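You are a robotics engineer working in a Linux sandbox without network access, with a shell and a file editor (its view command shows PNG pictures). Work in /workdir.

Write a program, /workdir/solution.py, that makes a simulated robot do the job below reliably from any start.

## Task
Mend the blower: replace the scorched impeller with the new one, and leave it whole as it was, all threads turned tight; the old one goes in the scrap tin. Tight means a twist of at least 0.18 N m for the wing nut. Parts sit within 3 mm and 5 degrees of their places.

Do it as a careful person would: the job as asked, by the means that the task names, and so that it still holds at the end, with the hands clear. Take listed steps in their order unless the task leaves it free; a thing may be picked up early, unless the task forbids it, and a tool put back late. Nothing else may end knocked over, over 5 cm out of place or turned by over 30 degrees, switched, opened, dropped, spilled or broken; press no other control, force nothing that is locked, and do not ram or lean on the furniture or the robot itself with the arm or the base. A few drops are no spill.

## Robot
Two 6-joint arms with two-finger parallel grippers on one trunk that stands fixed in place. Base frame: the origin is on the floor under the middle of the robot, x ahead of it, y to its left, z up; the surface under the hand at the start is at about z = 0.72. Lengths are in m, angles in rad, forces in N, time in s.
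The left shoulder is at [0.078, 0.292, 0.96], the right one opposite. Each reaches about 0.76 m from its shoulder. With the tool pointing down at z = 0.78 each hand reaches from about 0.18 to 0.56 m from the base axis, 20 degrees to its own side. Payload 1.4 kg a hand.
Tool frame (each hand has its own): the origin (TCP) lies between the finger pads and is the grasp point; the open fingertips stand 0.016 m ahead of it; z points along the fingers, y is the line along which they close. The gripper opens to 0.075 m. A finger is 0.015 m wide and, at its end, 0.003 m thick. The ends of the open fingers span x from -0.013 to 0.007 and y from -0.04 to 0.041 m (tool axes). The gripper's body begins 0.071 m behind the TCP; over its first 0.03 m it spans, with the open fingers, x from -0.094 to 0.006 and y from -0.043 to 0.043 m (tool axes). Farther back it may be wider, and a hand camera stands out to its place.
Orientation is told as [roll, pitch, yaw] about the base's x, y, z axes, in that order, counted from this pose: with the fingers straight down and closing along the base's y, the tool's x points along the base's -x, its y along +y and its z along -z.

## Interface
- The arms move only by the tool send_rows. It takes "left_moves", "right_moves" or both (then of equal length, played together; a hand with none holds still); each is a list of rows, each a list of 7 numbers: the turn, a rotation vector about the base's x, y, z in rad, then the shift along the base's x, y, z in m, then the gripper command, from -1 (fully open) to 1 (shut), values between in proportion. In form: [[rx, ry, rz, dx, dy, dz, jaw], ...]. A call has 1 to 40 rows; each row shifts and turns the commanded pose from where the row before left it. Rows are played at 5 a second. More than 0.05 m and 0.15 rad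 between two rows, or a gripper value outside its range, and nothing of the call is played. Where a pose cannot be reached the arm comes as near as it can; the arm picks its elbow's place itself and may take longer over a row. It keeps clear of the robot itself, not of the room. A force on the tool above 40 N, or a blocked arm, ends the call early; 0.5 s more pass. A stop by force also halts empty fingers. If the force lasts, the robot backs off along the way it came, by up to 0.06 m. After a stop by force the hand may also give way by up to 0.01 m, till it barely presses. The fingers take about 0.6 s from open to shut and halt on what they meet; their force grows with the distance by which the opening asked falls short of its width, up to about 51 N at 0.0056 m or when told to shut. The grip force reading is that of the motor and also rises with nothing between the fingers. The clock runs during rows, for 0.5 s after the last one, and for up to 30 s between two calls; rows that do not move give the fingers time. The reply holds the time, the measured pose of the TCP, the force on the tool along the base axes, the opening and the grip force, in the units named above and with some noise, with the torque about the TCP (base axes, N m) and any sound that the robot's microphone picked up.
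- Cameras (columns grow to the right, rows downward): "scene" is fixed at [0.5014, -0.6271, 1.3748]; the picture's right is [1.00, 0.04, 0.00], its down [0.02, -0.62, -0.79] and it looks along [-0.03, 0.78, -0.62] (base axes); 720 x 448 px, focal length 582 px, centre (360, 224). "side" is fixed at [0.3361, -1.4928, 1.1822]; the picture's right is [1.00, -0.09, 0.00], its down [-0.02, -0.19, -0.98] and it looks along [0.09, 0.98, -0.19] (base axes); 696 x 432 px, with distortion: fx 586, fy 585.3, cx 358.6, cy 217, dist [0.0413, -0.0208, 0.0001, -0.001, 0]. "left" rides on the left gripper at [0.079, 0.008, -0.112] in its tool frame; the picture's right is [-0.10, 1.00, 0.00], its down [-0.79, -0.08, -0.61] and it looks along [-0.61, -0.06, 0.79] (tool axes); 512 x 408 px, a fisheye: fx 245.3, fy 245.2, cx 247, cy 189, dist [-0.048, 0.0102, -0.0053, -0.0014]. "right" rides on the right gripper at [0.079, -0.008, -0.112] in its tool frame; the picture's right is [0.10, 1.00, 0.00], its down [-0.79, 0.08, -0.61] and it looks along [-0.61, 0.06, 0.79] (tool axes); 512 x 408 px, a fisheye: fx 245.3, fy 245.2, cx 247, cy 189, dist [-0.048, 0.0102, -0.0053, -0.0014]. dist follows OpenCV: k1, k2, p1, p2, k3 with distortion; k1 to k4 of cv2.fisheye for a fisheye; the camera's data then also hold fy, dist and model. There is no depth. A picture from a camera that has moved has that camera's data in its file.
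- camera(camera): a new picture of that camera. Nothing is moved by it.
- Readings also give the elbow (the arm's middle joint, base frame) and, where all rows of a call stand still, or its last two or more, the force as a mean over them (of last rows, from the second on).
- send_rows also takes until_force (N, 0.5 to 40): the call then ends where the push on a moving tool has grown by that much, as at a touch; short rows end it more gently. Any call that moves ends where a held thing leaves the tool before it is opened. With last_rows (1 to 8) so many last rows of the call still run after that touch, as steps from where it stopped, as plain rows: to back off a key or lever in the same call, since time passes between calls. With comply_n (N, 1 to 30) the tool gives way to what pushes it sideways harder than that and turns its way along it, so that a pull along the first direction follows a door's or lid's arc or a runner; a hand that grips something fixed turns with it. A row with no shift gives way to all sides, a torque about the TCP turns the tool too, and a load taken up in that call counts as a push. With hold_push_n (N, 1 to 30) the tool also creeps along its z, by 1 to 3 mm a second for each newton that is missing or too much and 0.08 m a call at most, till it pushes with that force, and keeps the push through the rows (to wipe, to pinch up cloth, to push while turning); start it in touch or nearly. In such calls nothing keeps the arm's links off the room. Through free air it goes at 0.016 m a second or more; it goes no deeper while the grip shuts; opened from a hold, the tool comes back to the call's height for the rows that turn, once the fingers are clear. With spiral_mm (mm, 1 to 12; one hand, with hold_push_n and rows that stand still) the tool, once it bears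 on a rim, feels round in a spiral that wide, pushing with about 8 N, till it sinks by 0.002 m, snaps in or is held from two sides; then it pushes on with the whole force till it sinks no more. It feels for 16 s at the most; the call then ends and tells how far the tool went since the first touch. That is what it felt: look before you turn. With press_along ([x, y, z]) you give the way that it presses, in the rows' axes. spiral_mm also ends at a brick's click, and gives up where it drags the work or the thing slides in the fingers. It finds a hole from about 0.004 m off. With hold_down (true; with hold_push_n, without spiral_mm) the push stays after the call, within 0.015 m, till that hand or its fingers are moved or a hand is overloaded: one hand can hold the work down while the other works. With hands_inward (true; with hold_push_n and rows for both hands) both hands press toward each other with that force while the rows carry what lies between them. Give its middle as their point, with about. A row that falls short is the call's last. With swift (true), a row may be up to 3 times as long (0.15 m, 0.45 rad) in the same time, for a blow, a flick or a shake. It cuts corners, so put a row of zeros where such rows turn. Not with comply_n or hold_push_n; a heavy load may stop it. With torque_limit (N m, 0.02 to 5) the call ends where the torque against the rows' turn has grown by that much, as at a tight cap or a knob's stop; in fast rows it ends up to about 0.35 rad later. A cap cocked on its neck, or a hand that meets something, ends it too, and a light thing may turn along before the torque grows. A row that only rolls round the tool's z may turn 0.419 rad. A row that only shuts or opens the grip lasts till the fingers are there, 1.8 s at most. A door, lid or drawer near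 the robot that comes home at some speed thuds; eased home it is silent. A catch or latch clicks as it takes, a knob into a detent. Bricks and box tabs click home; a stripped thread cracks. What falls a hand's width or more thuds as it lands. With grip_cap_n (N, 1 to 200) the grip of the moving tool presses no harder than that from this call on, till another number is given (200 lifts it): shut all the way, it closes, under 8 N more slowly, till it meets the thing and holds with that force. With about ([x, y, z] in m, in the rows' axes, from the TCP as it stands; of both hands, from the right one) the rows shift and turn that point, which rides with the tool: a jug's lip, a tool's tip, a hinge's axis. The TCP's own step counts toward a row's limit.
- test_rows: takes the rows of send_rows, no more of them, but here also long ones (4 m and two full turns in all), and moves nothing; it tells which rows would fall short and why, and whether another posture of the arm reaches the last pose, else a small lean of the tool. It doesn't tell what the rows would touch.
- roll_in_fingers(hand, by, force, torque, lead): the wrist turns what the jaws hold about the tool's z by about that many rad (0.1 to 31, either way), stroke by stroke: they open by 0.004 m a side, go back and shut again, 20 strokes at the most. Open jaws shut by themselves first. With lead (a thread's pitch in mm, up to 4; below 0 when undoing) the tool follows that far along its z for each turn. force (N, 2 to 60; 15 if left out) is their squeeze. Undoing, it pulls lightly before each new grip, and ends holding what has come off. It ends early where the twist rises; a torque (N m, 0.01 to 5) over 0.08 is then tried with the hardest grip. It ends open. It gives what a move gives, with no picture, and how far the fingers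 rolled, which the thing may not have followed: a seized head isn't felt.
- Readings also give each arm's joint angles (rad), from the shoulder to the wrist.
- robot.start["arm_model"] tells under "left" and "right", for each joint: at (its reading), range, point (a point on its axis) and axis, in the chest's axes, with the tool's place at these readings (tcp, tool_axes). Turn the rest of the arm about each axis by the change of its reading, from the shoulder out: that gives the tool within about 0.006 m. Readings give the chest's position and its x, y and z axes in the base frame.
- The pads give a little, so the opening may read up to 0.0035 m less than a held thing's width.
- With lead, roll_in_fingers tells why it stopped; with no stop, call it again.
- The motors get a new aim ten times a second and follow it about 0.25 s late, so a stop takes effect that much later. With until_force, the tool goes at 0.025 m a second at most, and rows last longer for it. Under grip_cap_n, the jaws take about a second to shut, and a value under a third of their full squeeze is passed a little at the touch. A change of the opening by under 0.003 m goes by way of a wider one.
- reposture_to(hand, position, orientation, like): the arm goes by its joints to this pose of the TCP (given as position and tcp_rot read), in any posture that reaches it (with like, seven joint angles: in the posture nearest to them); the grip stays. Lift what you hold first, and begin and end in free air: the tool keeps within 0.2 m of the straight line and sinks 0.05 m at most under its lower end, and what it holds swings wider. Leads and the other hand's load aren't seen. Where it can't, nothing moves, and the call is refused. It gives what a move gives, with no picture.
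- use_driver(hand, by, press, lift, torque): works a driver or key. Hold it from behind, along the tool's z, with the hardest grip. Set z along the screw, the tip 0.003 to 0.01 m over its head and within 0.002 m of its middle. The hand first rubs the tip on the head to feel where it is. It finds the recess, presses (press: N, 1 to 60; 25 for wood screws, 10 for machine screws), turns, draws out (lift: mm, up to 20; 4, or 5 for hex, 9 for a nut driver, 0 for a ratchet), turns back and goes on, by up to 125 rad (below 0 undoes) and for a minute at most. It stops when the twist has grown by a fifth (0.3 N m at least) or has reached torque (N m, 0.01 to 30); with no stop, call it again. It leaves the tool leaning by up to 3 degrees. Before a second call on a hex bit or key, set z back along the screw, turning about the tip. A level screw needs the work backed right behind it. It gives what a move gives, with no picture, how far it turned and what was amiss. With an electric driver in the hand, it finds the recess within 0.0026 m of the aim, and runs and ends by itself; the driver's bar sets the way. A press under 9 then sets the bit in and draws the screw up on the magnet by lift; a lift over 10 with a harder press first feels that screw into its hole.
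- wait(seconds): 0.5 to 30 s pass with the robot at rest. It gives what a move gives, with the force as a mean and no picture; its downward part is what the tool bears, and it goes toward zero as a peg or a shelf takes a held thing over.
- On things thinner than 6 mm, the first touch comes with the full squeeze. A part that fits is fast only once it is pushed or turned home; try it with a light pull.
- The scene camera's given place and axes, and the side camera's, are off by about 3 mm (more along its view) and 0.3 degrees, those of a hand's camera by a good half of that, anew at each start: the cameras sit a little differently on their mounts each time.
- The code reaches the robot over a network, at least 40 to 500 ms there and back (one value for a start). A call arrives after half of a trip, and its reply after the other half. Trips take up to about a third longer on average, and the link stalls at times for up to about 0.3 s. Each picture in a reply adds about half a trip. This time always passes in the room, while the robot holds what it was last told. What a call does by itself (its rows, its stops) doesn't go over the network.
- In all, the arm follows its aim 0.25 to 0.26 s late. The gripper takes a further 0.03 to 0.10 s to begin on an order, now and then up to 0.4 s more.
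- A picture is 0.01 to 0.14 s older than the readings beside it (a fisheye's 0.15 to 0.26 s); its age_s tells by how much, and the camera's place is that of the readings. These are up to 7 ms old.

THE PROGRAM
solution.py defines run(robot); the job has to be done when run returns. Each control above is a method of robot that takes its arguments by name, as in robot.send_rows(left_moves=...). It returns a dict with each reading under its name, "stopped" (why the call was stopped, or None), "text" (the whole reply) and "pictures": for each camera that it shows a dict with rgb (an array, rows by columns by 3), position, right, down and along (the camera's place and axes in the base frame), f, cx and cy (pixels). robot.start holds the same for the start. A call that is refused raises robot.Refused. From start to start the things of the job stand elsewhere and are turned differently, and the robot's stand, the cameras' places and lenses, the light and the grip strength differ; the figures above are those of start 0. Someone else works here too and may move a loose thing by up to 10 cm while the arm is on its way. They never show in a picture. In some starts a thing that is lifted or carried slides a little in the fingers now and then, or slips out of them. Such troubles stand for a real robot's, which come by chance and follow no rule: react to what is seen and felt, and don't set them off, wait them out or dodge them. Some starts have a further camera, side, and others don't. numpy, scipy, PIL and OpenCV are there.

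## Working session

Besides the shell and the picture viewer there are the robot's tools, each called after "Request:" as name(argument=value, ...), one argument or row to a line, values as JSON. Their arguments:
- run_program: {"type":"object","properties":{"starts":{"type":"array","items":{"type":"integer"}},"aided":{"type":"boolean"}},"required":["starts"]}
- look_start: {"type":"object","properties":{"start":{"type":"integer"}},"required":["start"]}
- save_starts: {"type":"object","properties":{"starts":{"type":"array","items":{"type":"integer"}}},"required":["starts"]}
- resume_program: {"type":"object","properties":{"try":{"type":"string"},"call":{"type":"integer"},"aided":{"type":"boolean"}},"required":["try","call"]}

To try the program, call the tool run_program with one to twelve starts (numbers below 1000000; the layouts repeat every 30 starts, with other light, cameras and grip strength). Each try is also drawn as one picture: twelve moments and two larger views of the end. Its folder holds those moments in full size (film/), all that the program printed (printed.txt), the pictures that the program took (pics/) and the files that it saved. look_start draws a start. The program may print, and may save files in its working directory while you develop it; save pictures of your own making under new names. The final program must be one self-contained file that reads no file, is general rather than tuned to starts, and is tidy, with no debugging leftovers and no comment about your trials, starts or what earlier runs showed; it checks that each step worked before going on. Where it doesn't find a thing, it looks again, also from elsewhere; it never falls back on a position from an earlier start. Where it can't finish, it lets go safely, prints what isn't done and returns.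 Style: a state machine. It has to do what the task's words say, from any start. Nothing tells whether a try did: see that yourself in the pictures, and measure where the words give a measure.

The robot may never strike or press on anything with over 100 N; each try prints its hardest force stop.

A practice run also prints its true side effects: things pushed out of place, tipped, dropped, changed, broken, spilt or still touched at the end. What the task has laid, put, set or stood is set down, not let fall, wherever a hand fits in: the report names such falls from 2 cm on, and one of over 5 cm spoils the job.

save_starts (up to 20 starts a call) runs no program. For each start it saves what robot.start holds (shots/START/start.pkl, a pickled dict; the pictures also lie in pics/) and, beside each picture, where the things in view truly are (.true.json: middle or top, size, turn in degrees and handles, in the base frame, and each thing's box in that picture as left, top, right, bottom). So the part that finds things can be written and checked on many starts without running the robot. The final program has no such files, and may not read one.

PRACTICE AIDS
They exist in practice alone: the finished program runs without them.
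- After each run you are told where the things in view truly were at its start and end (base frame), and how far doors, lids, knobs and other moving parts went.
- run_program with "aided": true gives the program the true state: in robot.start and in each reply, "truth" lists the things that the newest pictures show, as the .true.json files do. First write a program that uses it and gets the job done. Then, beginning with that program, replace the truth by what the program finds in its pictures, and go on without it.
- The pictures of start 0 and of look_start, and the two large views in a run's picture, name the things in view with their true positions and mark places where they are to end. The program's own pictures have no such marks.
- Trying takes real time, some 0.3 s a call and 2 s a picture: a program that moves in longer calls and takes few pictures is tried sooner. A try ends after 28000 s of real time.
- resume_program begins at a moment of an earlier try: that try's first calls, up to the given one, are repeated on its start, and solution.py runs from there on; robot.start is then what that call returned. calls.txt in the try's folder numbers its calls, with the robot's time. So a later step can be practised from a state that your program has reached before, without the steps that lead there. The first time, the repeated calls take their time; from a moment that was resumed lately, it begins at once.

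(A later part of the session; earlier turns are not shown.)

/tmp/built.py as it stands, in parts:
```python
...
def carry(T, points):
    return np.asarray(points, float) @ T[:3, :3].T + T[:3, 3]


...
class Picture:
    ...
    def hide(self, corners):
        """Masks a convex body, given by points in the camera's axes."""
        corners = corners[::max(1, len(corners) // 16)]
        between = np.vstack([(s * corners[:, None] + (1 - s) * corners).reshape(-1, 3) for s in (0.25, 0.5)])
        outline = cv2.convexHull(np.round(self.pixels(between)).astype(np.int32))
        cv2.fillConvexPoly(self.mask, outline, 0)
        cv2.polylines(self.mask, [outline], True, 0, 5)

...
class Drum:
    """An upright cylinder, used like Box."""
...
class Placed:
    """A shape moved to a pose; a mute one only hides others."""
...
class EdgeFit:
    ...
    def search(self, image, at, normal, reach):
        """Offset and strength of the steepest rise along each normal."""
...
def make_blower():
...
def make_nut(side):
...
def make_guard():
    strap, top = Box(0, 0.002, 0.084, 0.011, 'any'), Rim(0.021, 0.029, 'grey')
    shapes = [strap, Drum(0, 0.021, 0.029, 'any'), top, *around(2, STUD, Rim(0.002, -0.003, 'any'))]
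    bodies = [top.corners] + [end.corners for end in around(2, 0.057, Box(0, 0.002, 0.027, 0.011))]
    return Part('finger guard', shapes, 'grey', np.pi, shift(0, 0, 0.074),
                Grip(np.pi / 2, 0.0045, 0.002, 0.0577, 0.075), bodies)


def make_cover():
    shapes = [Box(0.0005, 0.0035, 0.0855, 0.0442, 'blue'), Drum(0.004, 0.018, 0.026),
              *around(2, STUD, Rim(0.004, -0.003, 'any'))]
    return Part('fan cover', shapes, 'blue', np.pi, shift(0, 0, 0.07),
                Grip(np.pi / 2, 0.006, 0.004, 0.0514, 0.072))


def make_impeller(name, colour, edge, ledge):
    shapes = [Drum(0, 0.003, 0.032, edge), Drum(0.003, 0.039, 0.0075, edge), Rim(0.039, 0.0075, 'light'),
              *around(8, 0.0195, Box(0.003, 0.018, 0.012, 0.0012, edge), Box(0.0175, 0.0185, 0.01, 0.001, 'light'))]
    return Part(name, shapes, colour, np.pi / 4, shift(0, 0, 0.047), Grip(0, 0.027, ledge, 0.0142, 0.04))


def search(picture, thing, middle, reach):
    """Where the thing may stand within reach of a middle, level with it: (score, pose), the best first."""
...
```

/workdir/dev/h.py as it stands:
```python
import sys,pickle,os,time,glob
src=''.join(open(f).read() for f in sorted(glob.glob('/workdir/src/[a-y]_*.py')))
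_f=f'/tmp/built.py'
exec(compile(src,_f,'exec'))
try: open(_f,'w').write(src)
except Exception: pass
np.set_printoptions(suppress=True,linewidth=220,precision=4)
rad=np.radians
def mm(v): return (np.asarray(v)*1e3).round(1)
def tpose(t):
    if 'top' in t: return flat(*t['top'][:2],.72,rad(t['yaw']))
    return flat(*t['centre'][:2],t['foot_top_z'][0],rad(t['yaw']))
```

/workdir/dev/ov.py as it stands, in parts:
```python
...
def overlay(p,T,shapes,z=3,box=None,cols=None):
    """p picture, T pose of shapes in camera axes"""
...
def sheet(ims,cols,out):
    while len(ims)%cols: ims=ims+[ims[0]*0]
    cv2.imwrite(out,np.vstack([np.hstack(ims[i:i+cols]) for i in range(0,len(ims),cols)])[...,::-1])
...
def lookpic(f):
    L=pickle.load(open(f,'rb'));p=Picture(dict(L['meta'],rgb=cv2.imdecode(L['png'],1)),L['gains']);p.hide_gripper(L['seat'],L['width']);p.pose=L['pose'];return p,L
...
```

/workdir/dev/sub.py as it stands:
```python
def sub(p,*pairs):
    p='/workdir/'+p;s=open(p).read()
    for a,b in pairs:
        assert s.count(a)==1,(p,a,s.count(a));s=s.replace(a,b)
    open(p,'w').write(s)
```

View /tmp/a.png

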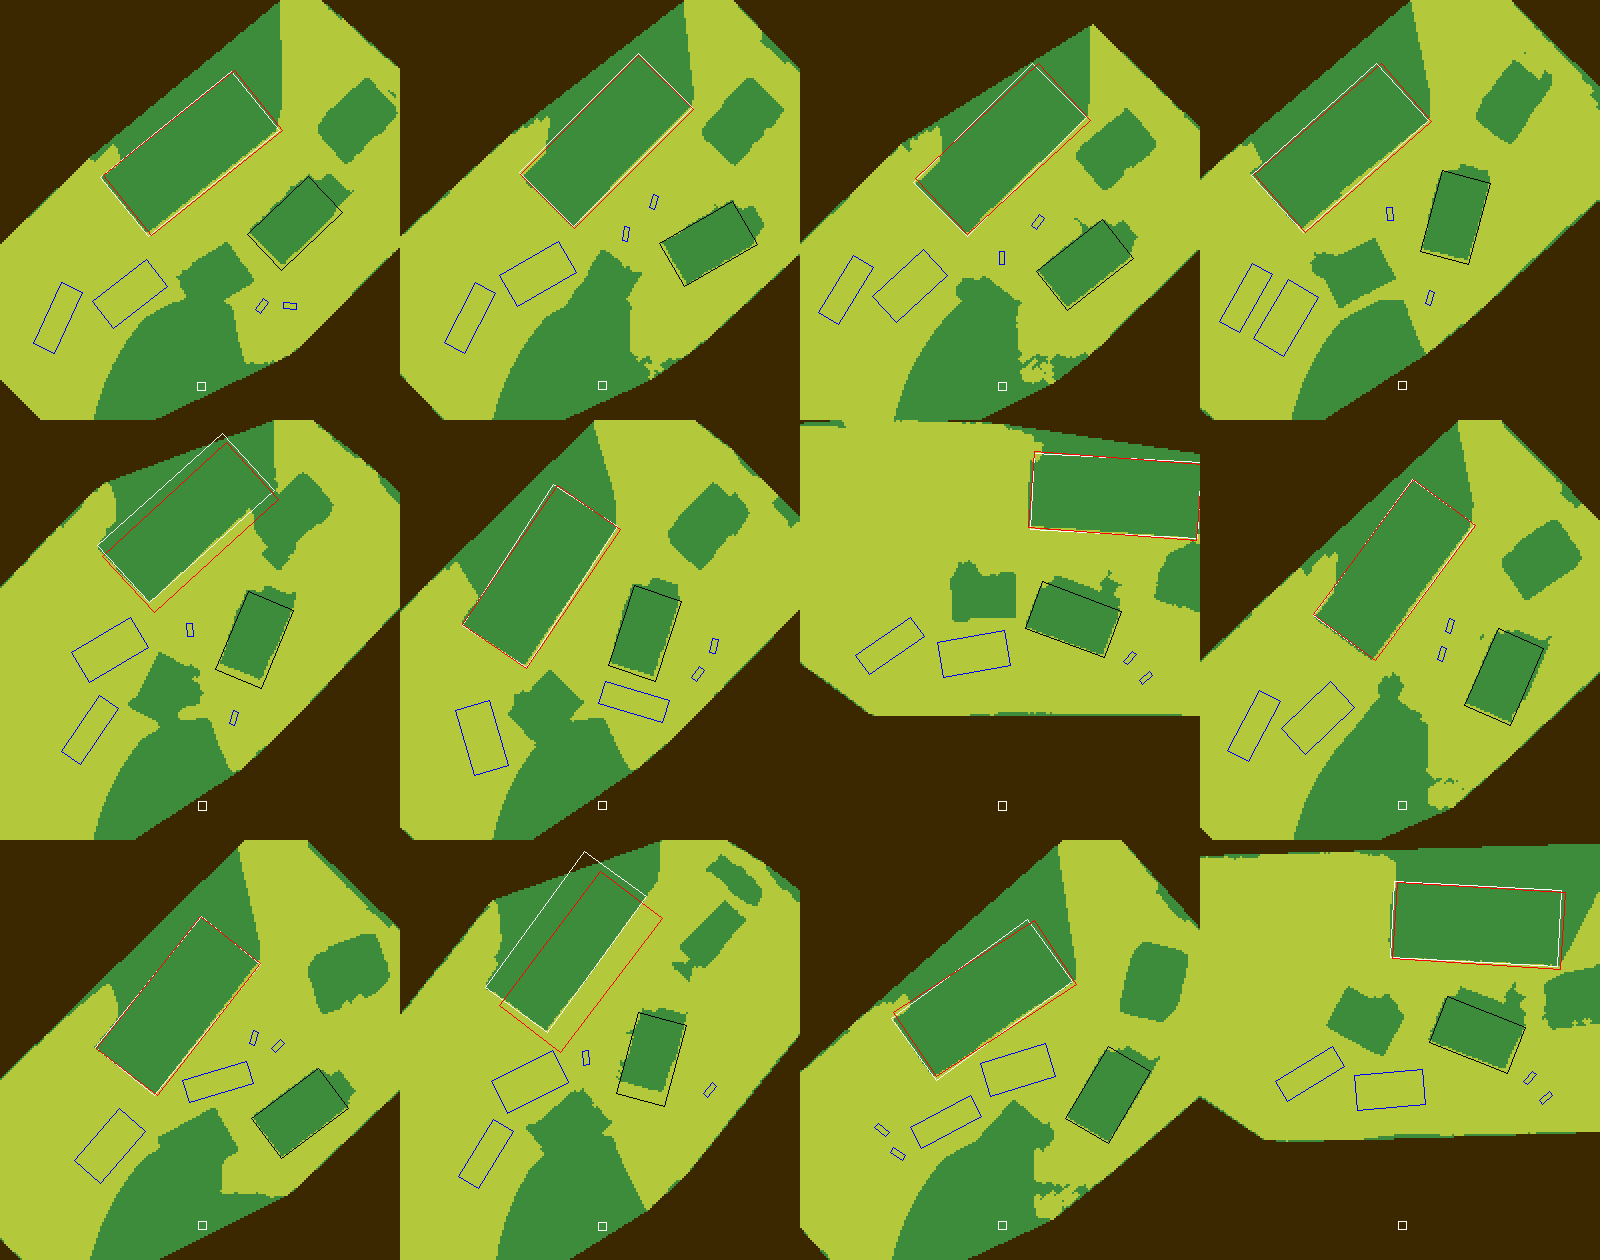

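Request:
run_program(
  starts=[12,13,14,15,16,17,18,19,20,21],
  aided=true,
)

```text
start 12: the program ran to its end; ended at 1774 s after 918 calls; force stops 0; side effects: none; picture: runs/020_start12/film.png
truly, at the start (base frame, m): blower body middle [0.385, 0.111, 0.762], turned -36.0 degrees; blue fan cover middle [0.374, 0.096, 0.799], turned -36.0 degrees; finger guard middle [0.374, 0.096, 0.804], turned -36.0 degrees; impeller middle [0.331, 0.302, 0.747], turned 119.0 degrees; wing nut middle [0.316, 0.139, 0.805], turned -36.0 degrees; wing nut middle [0.432, 0.053, 0.805], turned -36.0 degrees; scorched impeller middle [0.374, 0.096, 0.787], turned -36.0 degrees; scrap tin top [0.716, 0.037, 0.724], turned -28.0 degrees; spares board middle [0.313, 0.361, 0.724], turned -49.0 degrees; take-away box right back ear middle [0.357, 0.056, 0.611], turned to 0.0 degrees (shut 90.0, open 0.0); take-away box right side middle [0.276, 0.137, 0.611], turned to 0.0 degrees (shut 90.0, open 0.0); leaflet middle [0.575, 0.453, 0.853], turned -45.0 degrees; take-away box right lid wing middle [0.446, -0.018, 0.611], turned to 0.0 degrees (shut 90.0, open 0.0); take-away box right front ear middle [0.195, 0.218, 0.611], turned to -0.0 degrees (shut 90.0, open 0.0)
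truly, at the end (base frame, m): blower body middle [0.386, 0.111, 0.762], turned -37.0 degrees; blue fan cover middle [0.374, 0.097, 0.799], turned -37.0 degrees; finger guard middle [0.374, 0.097, 0.804], turned -37.0 degrees; impeller middle [0.374, 0.096, 0.787], turned 98.0 degrees; wing nut middle [0.317, 0.139, 0.805], turned 10.0 degrees; wing nut middle [0.432, 0.053, 0.805], turned 5.0 degrees; scorched impeller middle [0.713, 0.036, 0.743], turned -111.0 degrees; scrap tin top [0.716, 0.037, 0.724], turned -28.0 degrees; spares board middle [0.313, 0.361, 0.724], turned -49.0 degrees; leaflet middle [0.575, 0.453, 0.853], turned -45.0 degrees; take-away box right front ear middle [0.195, 0.218, 0.611], turned to -0.0 degrees (shut 90.0, open 0.0); take-away box right side middle [0.276, 0.137, 0.611], turned to 0.0 degrees (shut 90.0, open 0.0)
truly, parts that move: take-away box right back ear turns from 90 (shut) to 0 (open) degrees: 0 at the start, 0 to 0 on the way, 0 at the end; take-away box right side turns from 90 (shut) to 0 (open) degrees: 0 at the start, 0 to 0 on the way, 0 at the end; take-away box right lid wing turns from 90 (shut) to 0 (open) degrees: 0 at the start, 0 to 0 on the way, 0 at the end; take-away box right front ear turns from 90 (shut) to 0 (open) degrees: -0 at the start, -0 to -0 on the way, -0 at the end

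start 13: the program ran to its end; ended at 180 s after 110 calls; force stops 0; side effects: none; picture: runs/020_start13/film.png
truly, at the start (base frame, m): blower body middle [0.411, 0.036, 0.762], turned -31.0 degrees; blue fan cover middle [0.401, 0.019, 0.799], turned -31.0 degrees; finger guard middle [0.401, 0.019, 0.804], turned -31.0 degrees; impeller middle [0.326, 0.35, 0.745], turned 131.0 degrees; wing nut middle [0.34, 0.057, 0.805], turned -31.0 degrees; wing nut middle [0.463, -0.018, 0.805], turned -31.0 degrees; scorched impeller middle [0.401, 0.019, 0.787], turned -31.0 degrees; scrap tin top [0.684, -0.048, 0.724], turned -63.0 degrees; spares board middle [0.266, 0.296, 0.724], turned -21.0 degrees; leaflet middle [0.681, 0.232, 0.853], turned -46.0 degrees
truly, at the end (base frame, m): blower body middle [0.411, 0.036, 0.762], turned -31.0 degrees; blue fan cover middle [0.401, 0.019, 0.799], turned -31.0 degrees; finger guard middle [0.401, 0.019, 0.804], turned -31.0 degrees; impeller middle [0.326, 0.35, 0.745], turned 131.0 degrees; wing nut middle [0.34, 0.057, 0.805], turned -31.0 degrees; wing nut middle [0.463, -0.018, 0.805], turned -31.0 degrees; scorched impeller middle [0.401, 0.019, 0.787], turned -31.0 degrees; scrap tin top [0.684, -0.048, 0.724], turned -63.0 degrees; spares board middle [0.266, 0.296, 0.724], turned -21.0 degrees; leaflet middle [0.681, 0.232, 0.853], turned -46.0 degrees; scrap tin middle [0.684, -0.048, 0.737], turned -63.0 degrees

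start 14: the program ran to its end; ended at 178 s after 110 calls; force stops 0; side effects: none; picture: runs/020_start14/film.png
truly, at the start (base frame, m): blower body middle [0.433, 0.122, 0.762], turned -18.0 degrees; blue fan cover middle [0.427, 0.104, 0.799], turned -18.0 degrees; finger guard middle [0.427, 0.104, 0.804], turned -18.0 degrees; impeller middle [0.227, 0.393, 0.747], turned 0.0 degrees; wing nut middle [0.359, 0.127, 0.805], turned -18.0 degrees; wing nut middle [0.496, 0.082, 0.805], turned -18.0 degrees; scorched impeller middle [0.427, 0.104, 0.787], turned -18.0 degrees; scrap tin top [0.64, -0.023, 0.724], turned -66.0 degrees; spares board middle [0.247, 0.335, 0.724], turned -55.0 degrees; take-away box right back ear middle [0.322, 0.02, 0.611], turned to 0.0 degrees (shut 90.0, open 0.0); leaflet middle [0.652, 0.288, 0.853], turned -51.0 degrees; take-away box right side middle [0.241, 0.101, 0.611], turned to 0.0 degrees (shut 90.0, open 0.0); take-away box right lid wing middle [0.41, -0.054, 0.611], turned to 0.0 degrees (shut 90.0, open 0.0); take-away box right front ear middle [0.159, 0.183, 0.611], turned to -0.0 degrees (shut 90.0, open 0.0); serving board middle [0.127, 0.375, 0.615], turned -45.0 degrees; scrap tin middle [0.64, -0.023, 0.737], turned -66.0 degrees
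truly, at the end (base frame, m): blower body middle [0.433, 0.122, 0.762], turned -18.0 degrees; blue fan cover middle [0.427, 0.104, 0.799], turned -18.0 degrees; finger guard middle [0.427, 0.104, 0.804], turned -18.0 degrees; impeller middle [0.227, 0.393, 0.747], turned 0.0 degrees; wing nut middle [0.359, 0.127, 0.805], turned -18.0 degrees; wing nut middle [0.496, 0.082, 0.805], turned -18.0 degrees; scorched impeller middle [0.427, 0.104, 0.787], turned -18.0 degrees; scrap tin top [0.64, -0.023, 0.724], turned -66.0 degrees; leaflet middle [0.652, 0.288, 0.853], turned -51.0 degrees; scrap tin middle [0.64, -0.023, 0.737], turned -66.0 degrees; spares board middle [0.247, 0.335, 0.724], turned -55.0 degrees; take-away box right back ear middle [0.322, 0.02, 0.611], turned to 0.0 degrees (shut 90.0, open 0.0); take-away box right lid wing middle [0.41, -0.054, 0.611], turned to 0.0 degrees (shut 90.0, open 0.0); take-away box right side middle [0.241, 0.101, 0.611], turned to 0.0 degrees (shut 90.0, open 0.0); take-away box right front ear middle [0.159, 0.183, 0.611], turned to -0.0 degrees (shut 90.0, open 0.0)
truly, parts that move: take-away box right back ear turns from 90 (shut) to 0 (open) degrees: 0 at the start, 0 to 0 on the way, 0 at the end; take-away box right side turns from 90 (shut) to 0 (open) degrees: 0 at the start, 0 to 0 on the way, 0 at the end; take-away box right lid wing turns from 90 (shut) to 0 (open) degrees: 0 at the start, 0 to 0 on the way, 0 at the end; take-away box right front ear turns from 90 (shut) to 0 (open) degrees: -0 at the start, -0 to -0 on the way, -0 at the end

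start 15: the program ran to its end; ended at 1484 s after 834 calls; force stops 0; side effects: none; picture: runs/020_start15/film.png
truly, at the start (base frame, m): blower body middle [0.402, 0.07, 0.762], turned -18.0 degrees; blue fan cover middle [0.396, 0.052, 0.799], turned -18.0 degrees; finger guard middle [0.396, 0.052, 0.804], turned -18.0 degrees; impeller middle [0.327, 0.375, 0.744], turned 44.0 degrees; wing nut middle [0.328, 0.075, 0.805], turned -18.0 degrees; wing nut middle [0.465, 0.029, 0.805], turned -18.0 degrees; scorched impeller middle [0.396, 0.052, 0.787], turned -18.0 degrees; scrap tin top [0.696, -0.048, 0.724], turned -81.0 degrees; spares board middle [0.282, 0.291, 0.724], turned -60.0 degrees
truly, at the end (base frame, m): blower body middle [0.402, 0.07, 0.762], turned -18.0 degrees; blue fan cover middle [0.396, 0.051, 0.799], turned -18.0 degrees; finger guard middle [0.397, 0.051, 0.804], turned -19.0 degrees; impeller middle [0.396, 0.052, 0.787], turned 26.0 degrees; wing nut middle [0.328, 0.074, 0.805], turned 7.0 degrees; wing nut middle [0.241, 0.122, 0.729], turned -138.0 degrees; scorched impeller middle [0.694, -0.052, 0.743], turned -119.0 degrees; scrap tin top [0.696, -0.048, 0.724], turned -81.0 degrees; spares board middle [0.282, 0.291, 0.724], turned -60.0 degrees

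start 16: the program ran to its end; ended at 185 s after 111 calls; force stops 0; side effects: none; picture: runs/020_start16/film.png
truly, at the start (base frame, m): blower body middle [0.426, 0.038, 0.762], turned -41.0 degrees; blue fan cover middle [0.414, 0.024, 0.799], turned -41.0 degrees; finger guard middle [0.414, 0.024, 0.804], turned -41.0 degrees; impeller middle [0.354, 0.346, 0.745], turned 50.0 degrees; wing nut middle [0.359, 0.071, 0.805], turned -41.0 degrees; wing nut middle [0.468, -0.023, 0.805], turned -41.0 degrees; scorched impeller middle [0.414, 0.024, 0.787], turned -41.0 degrees; scrap tin top [0.666, -0.044, 0.724], turned -45.0 degrees; spares board middle [0.337, 0.265, 0.724], turned -33.0 degrees; scrap tin middle [0.666, -0.044, 0.737], turned -45.0 degrees; leaflet middle [0.692, 0.194, 0.853], turned -49.0 degrees
truly, at the end (base frame, m): blower body middle [0.426, 0.038, 0.762], turned -41.0 degrees; blue fan cover middle [0.414, 0.024, 0.799], turned -41.0 degrees; finger guard middle [0.414, 0.024, 0.804], turned -41.0 degrees; impeller middle [0.354, 0.346, 0.745], turned 50.0 degrees; wing nut middle [0.359, 0.071, 0.805], turned -41.0 degrees; wing nut middle [0.468, -0.023, 0.805], turned -41.0 degrees; scorched impeller middle [0.414, 0.024, 0.787], turned -41.0 degrees; scrap tin top [0.666, -0.044, 0.724], turned -45.0 degrees; spares board middle [0.337, 0.265, 0.724], turned -33.0 degrees; leaflet middle [0.692, 0.194, 0.853], turned -49.0 degrees; scrap tin middle [0.666, -0.044, 0.737], turned -45.0 degrees

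start 17: the program ran to its end; ended at 183 s after 110 calls; force stops 0; side effects: none; picture: runs/020_start17/film.png
truly, at the start (base frame, m): blower body middle [0.408, 0.011, 0.762], turned -60.0 degrees; blue fan cover middle [0.391, 0.001, 0.799], turned -60.0 degrees; finger guard middle [0.391, 0.001, 0.804], turned -60.0 degrees; impeller middle [0.354, 0.285, 0.747], turned -55.0 degrees; wing nut middle [0.356, 0.064, 0.805], turned -60.0 degrees; wing nut middle [0.427, -0.061, 0.805], turned -60.0 degrees; scorched impeller middle [0.391, 0.001, 0.787], turned -60.0 degrees; scrap tin top [0.674, -0.05, 0.724], turned -49.0 degrees; spares board middle [0.311, 0.288, 0.724], turned -65.0 degrees; take-away box right side middle [0.276, 0.066, 0.611], turned to 0.0 degrees (shut 90.0, open 0.0); take-away box right front ear middle [0.195, 0.148, 0.611], turned to -0.0 degrees (shut 90.0, open 0.0); take-away box right back ear middle [0.357, -0.015, 0.611], turned to 0.0 degrees (shut 90.0, open 0.0); take-away box right lid wing middle [0.446, -0.089, 0.611], turned to 0.0 degrees (shut 90.0, open 0.0); leaflet middle [0.701, 0.244, 0.853], turned -49.0 degrees; scrap tin middle [0.674, -0.05, 0.737], turned -49.0 degrees
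truly, at the end (base frame, m): blower body middle [0.408, 0.011, 0.762], turned -60.0 degrees; blue fan cover middle [0.391, 0.001, 0.799], turned -60.0 degrees; finger guard middle [0.391, 0.001, 0.804], turned -60.0 degrees; impeller middle [0.354, 0.285, 0.747], turned -55.0 degrees; wing nut middle [0.356, 0.064, 0.805], turned -60.0 degrees; wing nut middle [0.427, -0.061, 0.805], turned -60.0 degrees; scorched impeller middle [0.391, 0.001, 0.787], turned -60.0 degrees; scrap tin top [0.674, -0.05, 0.724], turned -49.0 degrees; take-away box right back ear middle [0.357, -0.015, 0.611], turned to 0.0 degrees (shut 90.0, open 0.0); spares board middle [0.311, 0.288, 0.724], turned -65.0 degrees; take-away box right side middle [0.276, 0.066, 0.611], turned to 0.0 degrees (shut 90.0, open 0.0); take-away box right lid wing middle [0.446, -0.089, 0.611], turned to 0.0 degrees (shut 90.0, open 0.0); scrap tin middle [0.674, -0.05, 0.737], turned -49.0 degrees; leaflet middle [0.701, 0.244, 0.853], turned -49.0 degrees; take-away box right front ear middle [0.195, 0.148, 0.611], turned to -0.0 degrees (shut 90.0, open 0.0)
truly, parts that move: take-away box right side turns from 90 (shut) to 0 (open) degrees: 0 at the start, 0 to 0 on the way, 0 at the end; take-away box right front ear turns from 90 (shut) to 0 (open) degrees: -0 at the start, -0 to -0 on the way, -0 at the end; take-away box right back ear turns from 90 (shut) to 0 (open) degrees: 0 at the start, 0 to 0 on the way, 0 at the end; take-away box right lid wing turns from 90 (shut) to 0 (open) degrees: 0 at the start, 0 to 0 on the way, 0 at the end

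start 18: the program ran to its end; ended at 210 s after 110 calls; force stops 0; side effects: none; picture: runs/020_start18/film.png
truly, at the start (base frame, m): blower body middle [0.404, 0.026, 0.762], turned -41.0 degrees; blue fan cover middle [0.391, 0.011, 0.799], turned -41.0 degrees; finger guard middle [0.391, 0.011, 0.804], turned -41.0 degrees; impeller middle [0.334, 0.275, 0.747], turned 104.0 degrees; wing nut middle [0.337, 0.059, 0.805], turned -41.0 degrees; wing nut middle [0.446, -0.036, 0.805], turned -41.0 degrees; scorched impeller middle [0.391, 0.011, 0.787], turned -41.0 degrees; scrap tin top [0.704, -0.047, 0.724], turned -48.0 degrees; spares board middle [0.288, 0.288, 0.724], turned -25.0 degrees; take-away box right back ear middle [0.357, -0.015, 0.611], turned to 0.0 degrees (shut 90.0, open 0.0); take-away box right lid wing middle [0.446, -0.089, 0.611], turned to 0.0 degrees (shut 90.0, open 0.0); take-away box right side middle [0.276, 0.066, 0.611], turned to 0.0 degrees (shut 90.0, open 0.0); leaflet middle [0.6, 0.34, 0.853], turned -43.0 degrees; take-away box right front ear middle [0.195, 0.148, 0.611], turned to -0.0 degrees (shut 90.0, open 0.0)
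truly, at the end (base frame, m): blower body middle [0.404, 0.026, 0.762], turned -41.0 degrees; blue fan cover middle [0.391, 0.011, 0.799], turned -41.0 degrees; finger guard middle [0.391, 0.011, 0.804], turned -41.0 degrees; impeller middle [0.334, 0.275, 0.747], turned 104.0 degrees; wing nut middle [0.337, 0.059, 0.805], turned -41.0 degrees; wing nut middle [0.446, -0.036, 0.805], turned -41.0 degrees; scorched impeller middle [0.391, 0.011, 0.787], turned -41.0 degrees; scrap tin top [0.704, -0.047, 0.724], turned -48.0 degrees; take-away box right back ear middle [0.357, -0.015, 0.611], turned to 0.0 degrees (shut 90.0, open 0.0); spares board middle [0.288, 0.288, 0.724], turned -25.0 degrees; take-away box right side middle [0.276, 0.066, 0.611], turned to 0.0 degrees (shut 90.0, open 0.0); take-away box right lid wing middle [0.446, -0.089, 0.611], turned to 0.0 degrees (shut 90.0, open 0.0); leaflet middle [0.6, 0.34, 0.853], turned -43.0 degrees; scrap tin middle [0.704, -0.047, 0.737], turned -48.0 degrees; take-away box right front ear middle [0.195, 0.148, 0.611], turned to -0.0 degrees (shut 90.0, open 0.0)
truly, parts that move: take-away box right back ear turns from 90 (shut) to 0 (open) degrees: 0 at the start, 0 to 0 on the way, 0 at the end; take-away box right lid wing turns from 90 (shut) to 0 (open) degrees: 0 at the start, 0 to 0 on the way, 0 at the end; take-away box right side turns from 90 (shut) to 0 (open) degrees: 0 at the start, 0 to 0 on the way, 0 at the end; take-away box right front ear turns from 90 (shut) to 0 (open) degrees: -0 at the start, -0 to -0 on the way, -0 at the end

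start 19: the program ran to its end; ended at 135 s after 79 calls; force stops 0; side effects: none; picture: runs/020_start19/film.png
truly, at the start (base frame, m): blower body middle [0.489, 0.137, 0.762], turned -22.0 degrees; blue fan cover middle [0.482, 0.119, 0.799], turned -22.0 degrees; finger guard middle [0.482, 0.119, 0.804], turned -22.0 degrees; impeller middle [0.379, 0.343, 0.747], turned 40.0 degrees; wing nut middle [0.415, 0.146, 0.805], turned -22.0 degrees; wing nut middle [0.548, 0.092, 0.805], turned -22.0 degrees; scorched impeller middle [0.482, 0.119, 0.787], turned -22.0 degrees; scrap tin top [0.71, -0.023, 0.724], turned -54.0 degrees; spares board middle [0.343, 0.338, 0.724], turned -56.0 degrees; leaflet middle [0.642, 0.342, 0.853], turned -52.0 degrees
truly, at the end (base frame, m): blower body middle [0.489, 0.137, 0.762], turned -22.0 degrees; blue fan cover middle [0.482, 0.119, 0.799], turned -22.0 degrees; finger guard middle [0.482, 0.119, 0.804], turned -22.0 degrees; impeller middle [0.379, 0.343, 0.747], turned 40.0 degrees; wing nut middle [0.415, 0.146, 0.805], turned -22.0 degrees; wing nut middle [0.548, 0.092, 0.805], turned -22.0 degrees; scorched impeller middle [0.482, 0.119, 0.787], turned -22.0 degrees; scrap tin top [0.71, -0.023, 0.724], turned -54.0 degrees; leaflet middle [0.642, 0.342, 0.853], turned -52.0 degrees; spares board middle [0.343, 0.338, 0.724], turned -56.0 degrees; scrap tin middle [0.71, -0.023, 0.737], turned -54.0 degrees

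start 20: the program ran to its end; ended at 162 s after 110 calls; force stops 0; side effects: none; picture: runs/020_start20/film.png
truly, at the start (base frame, m): blower body middle [0.429, 0.111, 0.762], turned -48.0 degrees; blue fan cover middle [0.415, 0.099, 0.799], turned -48.0 degrees; finger guard middle [0.415, 0.099, 0.804], turned -48.0 degrees; impeller middle [0.308, 0.372, 0.747], turned 50.0 degrees; wing nut middle [0.367, 0.153, 0.805], turned -48.0 degrees; wing nut middle [0.463, 0.045, 0.805], turned -48.0 degrees; scorched impeller middle [0.415, 0.099, 0.787], turned -48.0 degrees; scrap tin top [0.668, -0.04, 0.724], turned -42.0 degrees; spares board middle [0.268, 0.331, 0.724], turned -52.0 degrees; scrap tin middle [0.668, -0.04, 0.737], turned -42.0 degrees
truly, at the end (base frame, m): blower body middle [0.429, 0.111, 0.762], turned -48.0 degrees; blue fan cover middle [0.415, 0.099, 0.799], turned -48.0 degrees; finger guard middle [0.415, 0.099, 0.804], turned -48.0 degrees; impeller middle [0.308, 0.372, 0.747], turned 50.0 degrees; wing nut middle [0.367, 0.153, 0.805], turned -48.0 degrees; wing nut middle [0.463, 0.045, 0.805], turned -48.0 degrees; scorched impeller middle [0.415, 0.099, 0.787], turned -48.0 degrees; scrap tin top [0.668, -0.04, 0.724], turned -42.0 degrees; spares board middle [0.268, 0.331, 0.724], turned -52.0 degrees; leaflet middle [0.74, 0.213, 0.853], turned -30.0 degrees; scrap tin middle [0.668, -0.04, 0.737], turned -42.0 degrees

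start 21: the program ran to its end; ended at 203 s after 110 calls; force stops 0; side effects: none; picture: runs/020_start21/film.png
truly, at the start (base frame, m): blower body middle [0.395, 0.035, 0.762], turned -19.0 degrees; blue fan cover middle [0.389, 0.017, 0.799], turned -19.0 degrees; finger guard middle [0.389, 0.017, 0.804], turned -19.0 degrees; impeller middle [0.299, 0.218, 0.747], turned -64.0 degrees; wing nut middle [0.321, 0.04, 0.805], turned -19.0 degrees; wing nut middle [0.457, -0.006, 0.805], turned -19.0 degrees; scorched impeller middle [0.389, 0.017, 0.787], turned -19.0 degrees; scrap tin top [0.714, -0.021, 0.724], turned -17.0 degrees; spares board middle [0.297, 0.284, 0.724], turned -36.0 degrees; take-away box right side middle [0.276, 0.066, 0.611], turned to 0.0 degrees (shut 90.0, open 0.0); take-away box right front ear middle [0.195, 0.148, 0.611], turned to -0.0 degrees (shut 90.0, open 0.0); leaflet middle [0.547, 0.375, 0.853], turned -53.0 degrees; take-away box right back ear middle [0.357, -0.015, 0.611], turned to 0.0 degrees (shut 90.0, open 0.0); take-away box right lid wing middle [0.446, -0.089, 0.611], turned to 0.0 degrees (shut 90.0, open 0.0)
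truly, at the end (base frame, m): blower body middle [0.395, 0.035, 0.762], turned -19.0 degrees; blue fan cover middle [0.389, 0.017, 0.799], turned -19.0 degrees; finger guard middle [0.389, 0.017, 0.804], turned -19.0 degrees; impeller middle [0.299, 0.218, 0.747], turned -64.0 degrees; wing nut middle [0.321, 0.04, 0.805], turned -19.0 degrees; wing nut middle [0.457, -0.006, 0.805], turned -19.0 degrees; scorched impeller middle [0.389, 0.017, 0.787], turned -19.0 degrees; scrap tin top [0.714, -0.021, 0.724], turned -17.0 degrees; spares board middle [0.297, 0.284, 0.724], turned -36.0 degrees; take-away box right back ear middle [0.357, -0.015, 0.611], turned to 0.0 degrees (shut 90.0, open 0.0); take-away box right side middle [0.276, 0.066, 0.611], turned to 0.0 degrees (shut 90.0, open 0.0); take-away box right lid wing middle [0.446, -0.089, 0.611], turned to 0.0 degrees (shut 90.0, open 0.0); leaflet middle [0.547, 0.375, 0.853], turned -53.0 degrees; take-away box right front ear middle [0.195, 0.148, 0.611], turned to -0.0 degrees (shut 90.0, open 0.0); scrap tin middle [0.714, -0.021, 0.737], turned -17.0 degrees
truly, parts that move: take-away box right side turns from 90 (shut) to 0 (open) degrees: 0 at the start, 0 to 0 on the way, 0 at the end; take-away box right front ear turns from 90 (shut) to 0 (open) degrees: -0 at the start, -0 to -0 on the way, -0 at the end; take-away box right back ear turns from 90 (shut) to 0 (open) degrees: 0 at the start, 0 to 0 on the way, 0 at the end; take-away box right lid wing turns from 90 (shut) to 0 (open) degrees: 0 at the start, 0 to 0 on the way, 0 at the end
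```

```bash
cd /workdir; for s in 13 14 16 17 18 19 20 21; do echo == $s; grep -E 'Trouble|Error' runs/020_start$s/out.txt | sort | uniq -c | cut -c1-150; done; head -n 22 runs/020_start13/out.txt | cut -c1-150
```

```text
== 13
      5 Trouble: a pose is out of the left arm's reach.
== 14
      5 Trouble: a pose is out of the left arm's reach.
== 16
      5 Trouble: a pose is out of the left arm's reach.
== 17
      5 Trouble: a pose is out of the left arm's reach.
== 18
      5 Trouble: a pose is out of the left arm's reach.
== 19
      5 Trouble: a pose is out of the left arm's reach.
== 20
      5 Trouble: a pose is out of the left arm's reach.
== 21
      5 Trouble: a pose is out of the left arm's reach.
[0 0] MAKE_ROOM wing nut on the table 10
[1 2] CALIBRATE wing nut on the table 10
[15 26]    see True 236 339 chi 9 tip [ 35.8  10.8 203.7] corr [16.1 12.4  3.1]
[17 29]    see True 195 236 chi 9 tip [ 21.3   0.3 160.9] corr [2.  3.2 1.1]
[21 38]    see True 181 231 chi 7 tip [ 18.   -3.8 128.9] corr [-2.4 -1.3  0.7]
[30 52]    met 4.2 miss [-0.1  0.7  5.9] F [-1.7, 0.5, 4.7]
[31 52]    feel corr [-0.5  0.  -3. ] seat [-2.4  2.   3.2 -1.7  2.4 -3.3]
[32 53] SURVEY wing nut on the table 10
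Trouble: a pose is out of the left arm's reach.
[46 75] RECOVER wing nut on the table 10
[48 79] SURVEY wing nut on the table 10
Trouble: a pose is out of the left arm's reach.
[62 101] RECOVER wing nut on the table 10
[64 105] SURVEY wing nut on the table 10
Trouble: a pose is out of the left arm's reach.
[78 128] RECOVER wing nut on the table 10
[80 131] SURVEY wing nut on the table 10
Trouble: a pose is out of the left arm's reach.
[94 153] RECOVER wing nut on the table 10
[96 157] SURVEY wing nut on the table 10
Trouble: a pose is out of the left arm's reach.
[110 179] GIVE_UP wing nut on the table 10
```

```bash
cd /workdir; cat > dev/lg.sh <<'E'
#!/bin/bash
# brief log of a run folder
grep -v -E 'turn -?(1[78].|9.|8.) False|grip 0\.0(1[23]|3[123])|find .* fitted| CHECK | spot ' $1/out.txt | sed -e 's/ tilt / t/; s/   */ /g; s/ on the / /; s/\[ /[/g; s/ \]/]/g' | cut -c1-${2:-140}
E
chmod +x dev/lg.sh; dev/lg.sh runs/020_start15 | grep -v -E 'find (fan|finger)|held (fan|finger)' | head -120
```

```text
[0 0] MAKE_ROOM wing nut table 10
[1 2] CALIBRATE wing nut table 10
[15 28] see True 207 312 chi 7 tip [18.3 7.1 204.9] corr [1.1 14.8 1.8]
[19 36] see True 122 231 chi 8 tip [13.4 -6.3 128.] corr [-5.9 1.3 -0.9]
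[30 58] met 2.3 miss [-0.3 -0.2 5.7] F [-3.5, 1.5, 5.0]
[31 58] feel corr [-0.2 0.1 -1.5] seat [0.1 0.5 0.4 0.3 -0.1 -6.]
[32 61] SURVEY wing nut table 10
[34 64] see True 233 388 chi 9 tip [144.4 -104.3 278.9] corr [3.3 1.9 2.7]
[38 70] see True 245 390 chi 7 tip [152.4 -189.9 273.1] corr [0.8 2.2 1.4]
[48 91] TAKE wing nut table 10
[51 105] see True 90 105 chi 4 tip [-74.4 -0.3 131.2] corr [-2.2 -0.6 1.9]
[62 121] grip 0.0214 41.0 miss [-0.3 -0.2 -1.8] tipB [-71.9 0.3 76.4]
[73 138] turn 75 False z 76.2 Mz -0.02 miss [-2.2 -1.1 -2.1] w 0.0132 trim 0.8
[201 358] free False
[210 376] free True
[212 378] held wing nut grip pt [1.2 -0. 17.5] ytilt 0.1 true [-75.9 0.6 120.] yaw -128 t1 err [1.1 0.1 -3.2] 24deg slant 0.6
[212 378] DELIVER wing nut table 10
[214 385] held wing nut grip pt [1.2 -0. 17.5] ytilt 0.1 true [174.7 -20. 39.] yaw 59 t0 err [1.2 5.4 -1.1] 24deg slant 0.2
[218 393] met 0.6 miss [1.7 -1. 3.6] F [1.1, -0.1, 8.7]
[222 398] find wing nut loose 4.2 true [169. -18.7 0.] yaw 60 t0 err [1.2 9.7 -0.6] -3deg slant 0.0
[222 398] TAKE wing nut table 9
[235 420] turn 68 False z 76.2 Mz -0.06 miss [-0.8 -0.6 0.4] w 0.0136 trim 0.8
[351 625] free False
[359 641] free True
[361 643] held wing nut grip pt [-2.6 -0. 17.3] ytilt 0.5 true [70.8 -1.2 112.] yaw -132 t1 err [1.6 1.8 0.6] 23deg slant 0.1
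[361 643] DELIVER wing nut table 9
[363 648] held wing nut grip pt [-2.6 -0. 17.3] ytilt 0.5 true [-0.3 -164.1 41.] yaw 163 t0 err [6.9 -1.4 -2.4] 23deg slant 0.0
[368 658] met -1.5 miss [1.5 -0.5 5.5] F [-2.8, -0.7, 3.9]
[372 662] find wing nut loose 1.8 true [-4.1 -165.4 0.] yaw 163 t0 err [5.8 -1.5 -3.2] -2deg slant 0.0
[372 662] TAKE finger guard table 8
[375 669] see True 148 260 chi 3 tip [-0.8 -2.4 137.9] corr [-0.3 -2.2 0.1]
[383 682] met -0.5 miss [1. 0.4 5.5] F [0.2, 0.3, 5.5]
[390 691] grip 0.0574 41.1 miss [-1.1 0.3 -0.8] tipB [1.2 0.1 77.2]
[392 694] DELIVER finger guard table 8
[398 708] met 2.6 miss [0.5 1.4 5.6] F [-0.1, -2.0, 10.3]
[402 713] TAKE fan cover table 7
[413 733] met -0.4 miss [0.6 0.9 5.6] F [-3.6, 2.0, 1.4]
[417 738] grip 0.0512 39.9 miss [0.5 -0.6 -0.5] tipB [-0.7 0.5 75.1]
[419 741] DELIVER fan cover table 7
[425 755] met 0.8 miss [-0.4 1.9 3.8] F [-3.3, -3.0, 2.5]
[429 760] TAKE scorched impeller in the tin 6
[444 783] grip 0.0144 43.2 miss [-0.8 0.1 0.3] tipB [0.4 0.1 74.2]
[445 786] > ['heard: pop'] M [0.0, -0.01, -0.03] w 0.0144
[446 786] held scorched impeller grip pt [0.1 0.2 15.9] ytilt 0.9 true [1.3 -0.6 90.] yaw 179 t0 err [-1. 0.6 1.1] 2deg slant 1.3
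[446 786] DELIVER scorched impeller in the tin 6
[448 792] held scorched impeller grip pt [0.2 0.3 16.1] ytilt 1.0 true [-300.4 2.3 56.] yaw 79 t45 err [-11.9 -5.9 20.] 2deg slant 43.2
[448 792] find scrap tin loose 7.0 true [-316.2 2.4 0.] yaw 117 tNone err [-2.4 -2.1 -3.8] 1deg slant 0.5
[456 807] met -1.1 miss [1.3 -0.3 6.1] F [-6.0, 2.7, 1.7]
[460 811] find scorched impeller loose 5.3 true [-315.6 6.8 4.] yaw 79 t0 err [2.3 -11.8 1.7] 1deg slant 1.1
[460 811] TAKE new impeller blower 5
[463 820] find new impeller loose 7.6 true [165.4 -285.9 -1.] yaw -118 t9 err [13.7 2.1 6.] -0deg slant 10.2
[465 822] find new impeller loose 1.4 true [165.4 -285.9 -1.] yaw -118 t9 err [15.1 2.5 7.2] -0deg slant 9.4
[471 832] met -2.0 miss [0.1 0.2 4.1] F [-0.9, -0.3, 5.3]
[474 835] find new impeller loose 1.7 true [165.4 -285.9 -1.] yaw -118 t9 err [14.9 4.2 7.6] -0deg slant 9.4
[475 838] grip 0.0143 43.0 miss [-3.4 -1.6 -1.] tipB [180. -283.5 29.9]
[477 840] held new impeller grip pt [-3. 0.1 15.8] ytilt 0.7 true [165.4 -285.9 43.] yaw -118 t9 err [13. 3.5 5.3] -1deg slant 11.3
[477 840] DELIVER new impeller blower 5
[479 845] held new impeller grip pt [-3.1 0.2 15.8] ytilt 0.8 true [1. 0.3 99.] yaw -136 t2 err [0.2 0.5 1.5] 1deg slant 0.5
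[481 848] held new impeller grip pt [-3.1 0.3 15.7] ytilt 1.2 true [1.9 0.6 74.] yaw -136 t2 err [-0.4 0.1 1.7] 1deg slant 0.5
[490 862] > ['heard: snap'] M [0.04, 0.18, 0.01] w 0.0143
[491 864] met 0.1 miss [-0.4 -0.5 6.1] F [0.4, -0.2, 5.3]
[496 871] find new impeller loose 4.0 true [0. 0. 47.] yaw -136 t0 err [-5. -1.3 -3.1] 1deg slant 0.7
CHECK [18.8 1.3 3141. -5. -1.3 -3.1]
[496 871] TAKE fan cover blower 4
[505 887] met 0.6 miss [0.5 0.1 3.6] F [-3.9, -3.1, 4.2]
[513 897] grip 0.0514 40.0 miss [0. -1.7 0.8] tipB [162.9 -429.3 5.9]
[515 899] DELIVER fan cover blower 4
[519 909] see False 70 186 chi 5 tip [2.8 -0.3 93.] corr [0. 0. 0.]
[527 921] met 13.1 miss [0.7 -0.3 9.2] F [-0.4, -0.3, 5.4]
[530 924] see False 68 185 chi 5 tip [0.9 0.4 90.1] corr [0. 0. 0.]
[538 936] met 13.1 miss [1.6 -1.7 8.5] F [2.7, -1.9, 6.0]
[541 940] see False 67 186 chi 4 tip [0.9 1. 90.7] corr [0. 0. 0.]
[546 948] met 13.3 miss [-1.1 -0.8 8.8] F [0.5, 0.7, 5.9]
[549 952] see False 64 179 chi 8 tip [2.3 -4.3 91.8] corr [0. 0. 0.]
[558 966] met -0.8 miss [-1.2 -2.3 5.2] F [-2.7, 3.4, 2.3]
CHECK [-13.2 -4.3 -7.8 -1.9 1.3 -0.]
[562 970] TAKE finger guard blower 3
[577 997] met 0.0 miss [0.4 -0.5 6.] F [-1.4, -1.8, 8.7]
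[583 1005] grip 0.0577 41.1 miss [0.5 -0.6 0.1] tipB [355.1 -424.2 6.9]
[585 1007] DELIVER finger guard blower 3
[599 1032] met -0.7 miss [-1.4 -2.1 8.3] F [0.8, 0.5, 6.1]
CHECK [-71.1 -4.4 -12.6 -0.3 0.1 0.9]
[603 1037] TAKE wing nut blower 2
[606 1043] find wing nut loose 2.0 true [-4.1 -165.4 0.] yaw 163 t0 err [5.9 -3.1 -3.4] -0deg slant 0.0
[608 1046] find wing nut loose 0.8 true [-4.1 -165.4 0.] yaw 163 t0 err [6.3 -2.4 -3.4] -0deg slant 0.0
[614 1055] met 1.2 miss [-0.3 -1.5 4.2] F [-2.1, 0.6, 5.4]
[616 1057] find wing nut loose 0.9 true [-4.1 -165.4 0.] yaw 163 t0 err [6. -1.5 -2.2] -2deg slant 0.0
[619 1062] held wing nut grip pt [0. -0. 16.1] ytilt -0.1 true [-2.8 -166. 44.] yaw 163 t2 err [4.2 -0.7 -2.4] -2deg slant 0.1
[619 1062] DELIVER wing nut blower 2
[621 1068] held wing nut grip pt [0. -0. 16.1] ytilt -0.1 true [73.1 1.7 116.] yaw -111 t1 err [0.2 -0.1 1.] -2deg slant 0.7
[623 1070] held wing nut grip pt [0. -0.1 16.1] ytilt -0.1 true [72.1 1.3 93.] yaw -111 t1 err [0.8 0. -0.3] -2deg slant 0.3
[631 1082] met -1.6 miss [-0.2 0.2 5.4] F [0.4, 0.4, 4.8]
[635 1093] free False
[750 1321] > ['stopped in row 19 (left hand): the torque grew by the amount asked; the commanded pose is now the measured one'] M [0.01, -0.
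[750 1321] turn -179 True z 76.7 Mz -0.06 miss [0. 0. 0.] w 0.0123 trim 0.8
[751 1322] turn -7 False z 76.6 Mz 0.11 miss [0.3 0.2 -0.2] w 0.0123 trim 0.8
[752 1324] turn -7 False z 76.6 Mz 0.07 miss [0.4 0.2 -0.4] w 0.0123 trim 0.8
[753 1325] turn -7 False z 76.6 Mz 0.06 miss [0.6 0. -0.2] w 0.0123 trim 0.8
[754 1327] turn -7 False z 76.6 Mz 0.06 miss [0.7 -0.1 -0.2] w 0.0123 trim 0.8
[755 1328] turn -7 False z 76.6 Mz 0.09 miss [0.7 -0.2 -0.5] w 0.0123 trim 0.8
[756 1330] turn -7 False z 76.6 Mz 0.07 miss [-0.2 -1.9 -0.4] w 0.0123 trim 0.8
[757 1331] turn -7 False z 76.5 Mz 0.01 miss [1. -0.5 -0.6] w 0.0123 trim 0.8
[758 1333] turn -7 False z 76.5 Mz 0.05 miss [1.2 -0.5 -0.5] w 0.0123 trim 0.8
[759 1334] turn -7 False z 76.5 Mz 0.07 miss [0.7 -0.6 -0.6] w 0.0123 trim 0.8
[783 1380] > ['stopped in row 9 (left hand): the torque grew by the amount asked; the commanded pose is now the measured one'] M [-0.05, -0.
[783 1380] turn -180 True z 76.0 Mz -0.06 miss [0. 0. 0.] w 0.0124 trim 0.8
[784 1382] turn -7 False z 76.0 Mz 0.31 miss [-0.1 0.4 0.5] w 0.0125 trim 0.8
[785 1383] turn -7 False z 76.0 Mz 0.46 miss [-0. 0.4 0.5] w 0.0125 trim 0.8
[787 1387] TAKE wing nut blower 1
Trouble: the wing nut is not where it was.
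[790 1392] RECOVER wing nut blower 1
[794 1401] see True 167 247 chi 10 tip [188.6 -15.4 137.9] corr [3. -2.9 -1.5]
[796 1405] see True 177 285 chi 6 tip [190.5 -17.7 137.2] corr [2.1 -2.2 -0.7]
[798 1410] see True 173 228 chi 8 tip [191.1 -15.8 137.8] corr [2.7 -2. -0.4]
[798 1410] TAKE wing nut blower 1
Trouble: the wing nut is not where it was.
[801 1414] RECOVER wing nut blower 1
[805 1423] see True 172 246 chi 5 tip [186.7 -16.8 136.5] corr [2.2 -1.6 -1.2]
[809 1432] see True 193 251 chi 4 tip [189.7 -17.4 137.8] corr [2.2 -0.9 -0.6]
[809 1432] TAKE wing nut blower 1
```

```bash
cd /workdir/dev; cat >> ov.py <<'E'
def blower_view(f,size=500,box=None):
    p,L=lookpic(f);parts={'fan cover':make_cover(),'finger guard':make_guard(),'wing nut':make_nut(1),'scorched impeller':make_impeller('o','brown','any',None),'new impeller':make_impeller('o','orange','orange',None)};sh=make_blower().shapes
    for n,st,T in L['parts']:
        if st=='fitted': sh=sh+[Placed(T,s,mute=n!='fan cover') for s in parts[n].shapes]
        if st=='held':
            for s in parts[n].shapes: p.hide(carry(T,s.corners))
    return overlay(p,inv(L['tool']@L['seat'])@L['B'],sh,size,box)
E
cat > t7.py <<'E'
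from ov import *
d='../runs/020_start15/looks/';ims=[]
ims.append(blower_view(d+'519.pkl'))
ims.append(blower_view(d+'517.pkl'))
p,L=lookpic(d+'790.pkl');T=[x[2] for x in L['parts'] if x[0]=='wing nut' and x[1]=='loose'][0];ims.append(overlay(p,inv(p.pose)@T,[Drum(0,.009,.007,'any'),Box(.004,.018,.017,.002,'any')],500,(120,60,260)))
print([(round(s,2),mm(x[:2,3]-T[:2,3])) for s,x in search(p,make_nut(1),T[:3,3],.02)])
sheet(ims,3,'/tmp/m.png')
E
python t7.py; cd ..; dev/lg.sh runs/020_start12 | grep -E 'met|Trouble|see False|CHECK|stopped|turn -7|END|DELIVER' | cut -c1-80 | awk '{printf "%s | ", $0} NR%3==0{print ""}' | sed 's/miss[^|]*|/|/g'
```

```text
[(0.41, array([5.8, 9.3])), (0.36, array([  4.4, -20.1]))]
[30 62] met 2.4 | [79 165] see False 98 246 chi 1 tip [-72.3 -5.5 84.1] corr [0. 0. 0.] | [192 376] DELIVER wing nut table 10 | 
[199 393] met -0.4 | [360 682] DELIVER wing nut table 9 | [367 697] met -0.4 | 
[380 719] met 0.2 | [390 733] DELIVER finger guard table 8 | [396 748] met 7.3 | 
[408 769] met 0.6 | [416 781] DELIVER fan cover table 7 | [423 797] met 5.1 | 
[447 834] DELIVER scorched impeller in the tin 6 | [458 856] met -5.6 | [474 887] met -1.5 | 
[484 901] DELIVER new impeller blower 5 | [497 924] met 0.9 | CHECK [-18.2 -17. -3133.9 -6.9 -0.8 -7.8] | 
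[510 947] met 1.1 | [517 957] DELIVER fan cover blower 4 | [527 976] met 0.4 | 
CHECK [9.6 1.8 -6.3 0.8 -0.6 0.] | [543 1003] met -0.1 | [549 1012] DELIVER finger guard blower 3 | 
[560 1033] met 0.2 | CHECK [3.6 -5.6 4.5 -0.1 1. 1.4] | [577 1061] met 2.1 | 
[587 1075] DELIVER wing nut blower 2 | [596 1092] met 1.8 | [606 1114] met 0.5 | 
[738 1404] > ['stopped in row 8 (left hand): the torque grew by the amount asked | [739 1405] turn -7 False z 76.0 Mz 0.29 | [740 1407] turn -7 False z 76.0 Mz 0.37 | 
[741 1408] turn -7 False z 76.0 Mz 0.44 | [742 1410] turn -7 False z 76.0 Mz 0.47 | [755 1432] met 0.6 | 
[760 1439] DELIVER wing nut blower 1 | [772 1462] met -1.1 | [910 1758] > ['stopped in row 8 (left hand): the torque grew by the amount asked | 
[911 1760] turn -7 False z 76.0 Mz 0.27 | [912 1761] turn -7 False z 76.0 Mz 0.29 | [913 1763] turn -7 False z 76.0 Mz 0.34 | 
[914 1764] turn -7 False z 76.0 Mz 0.44 | [915 1766] turn -7 False z 76.0 Mz 0.46 | [918 1774] END cpu 41 | 
```

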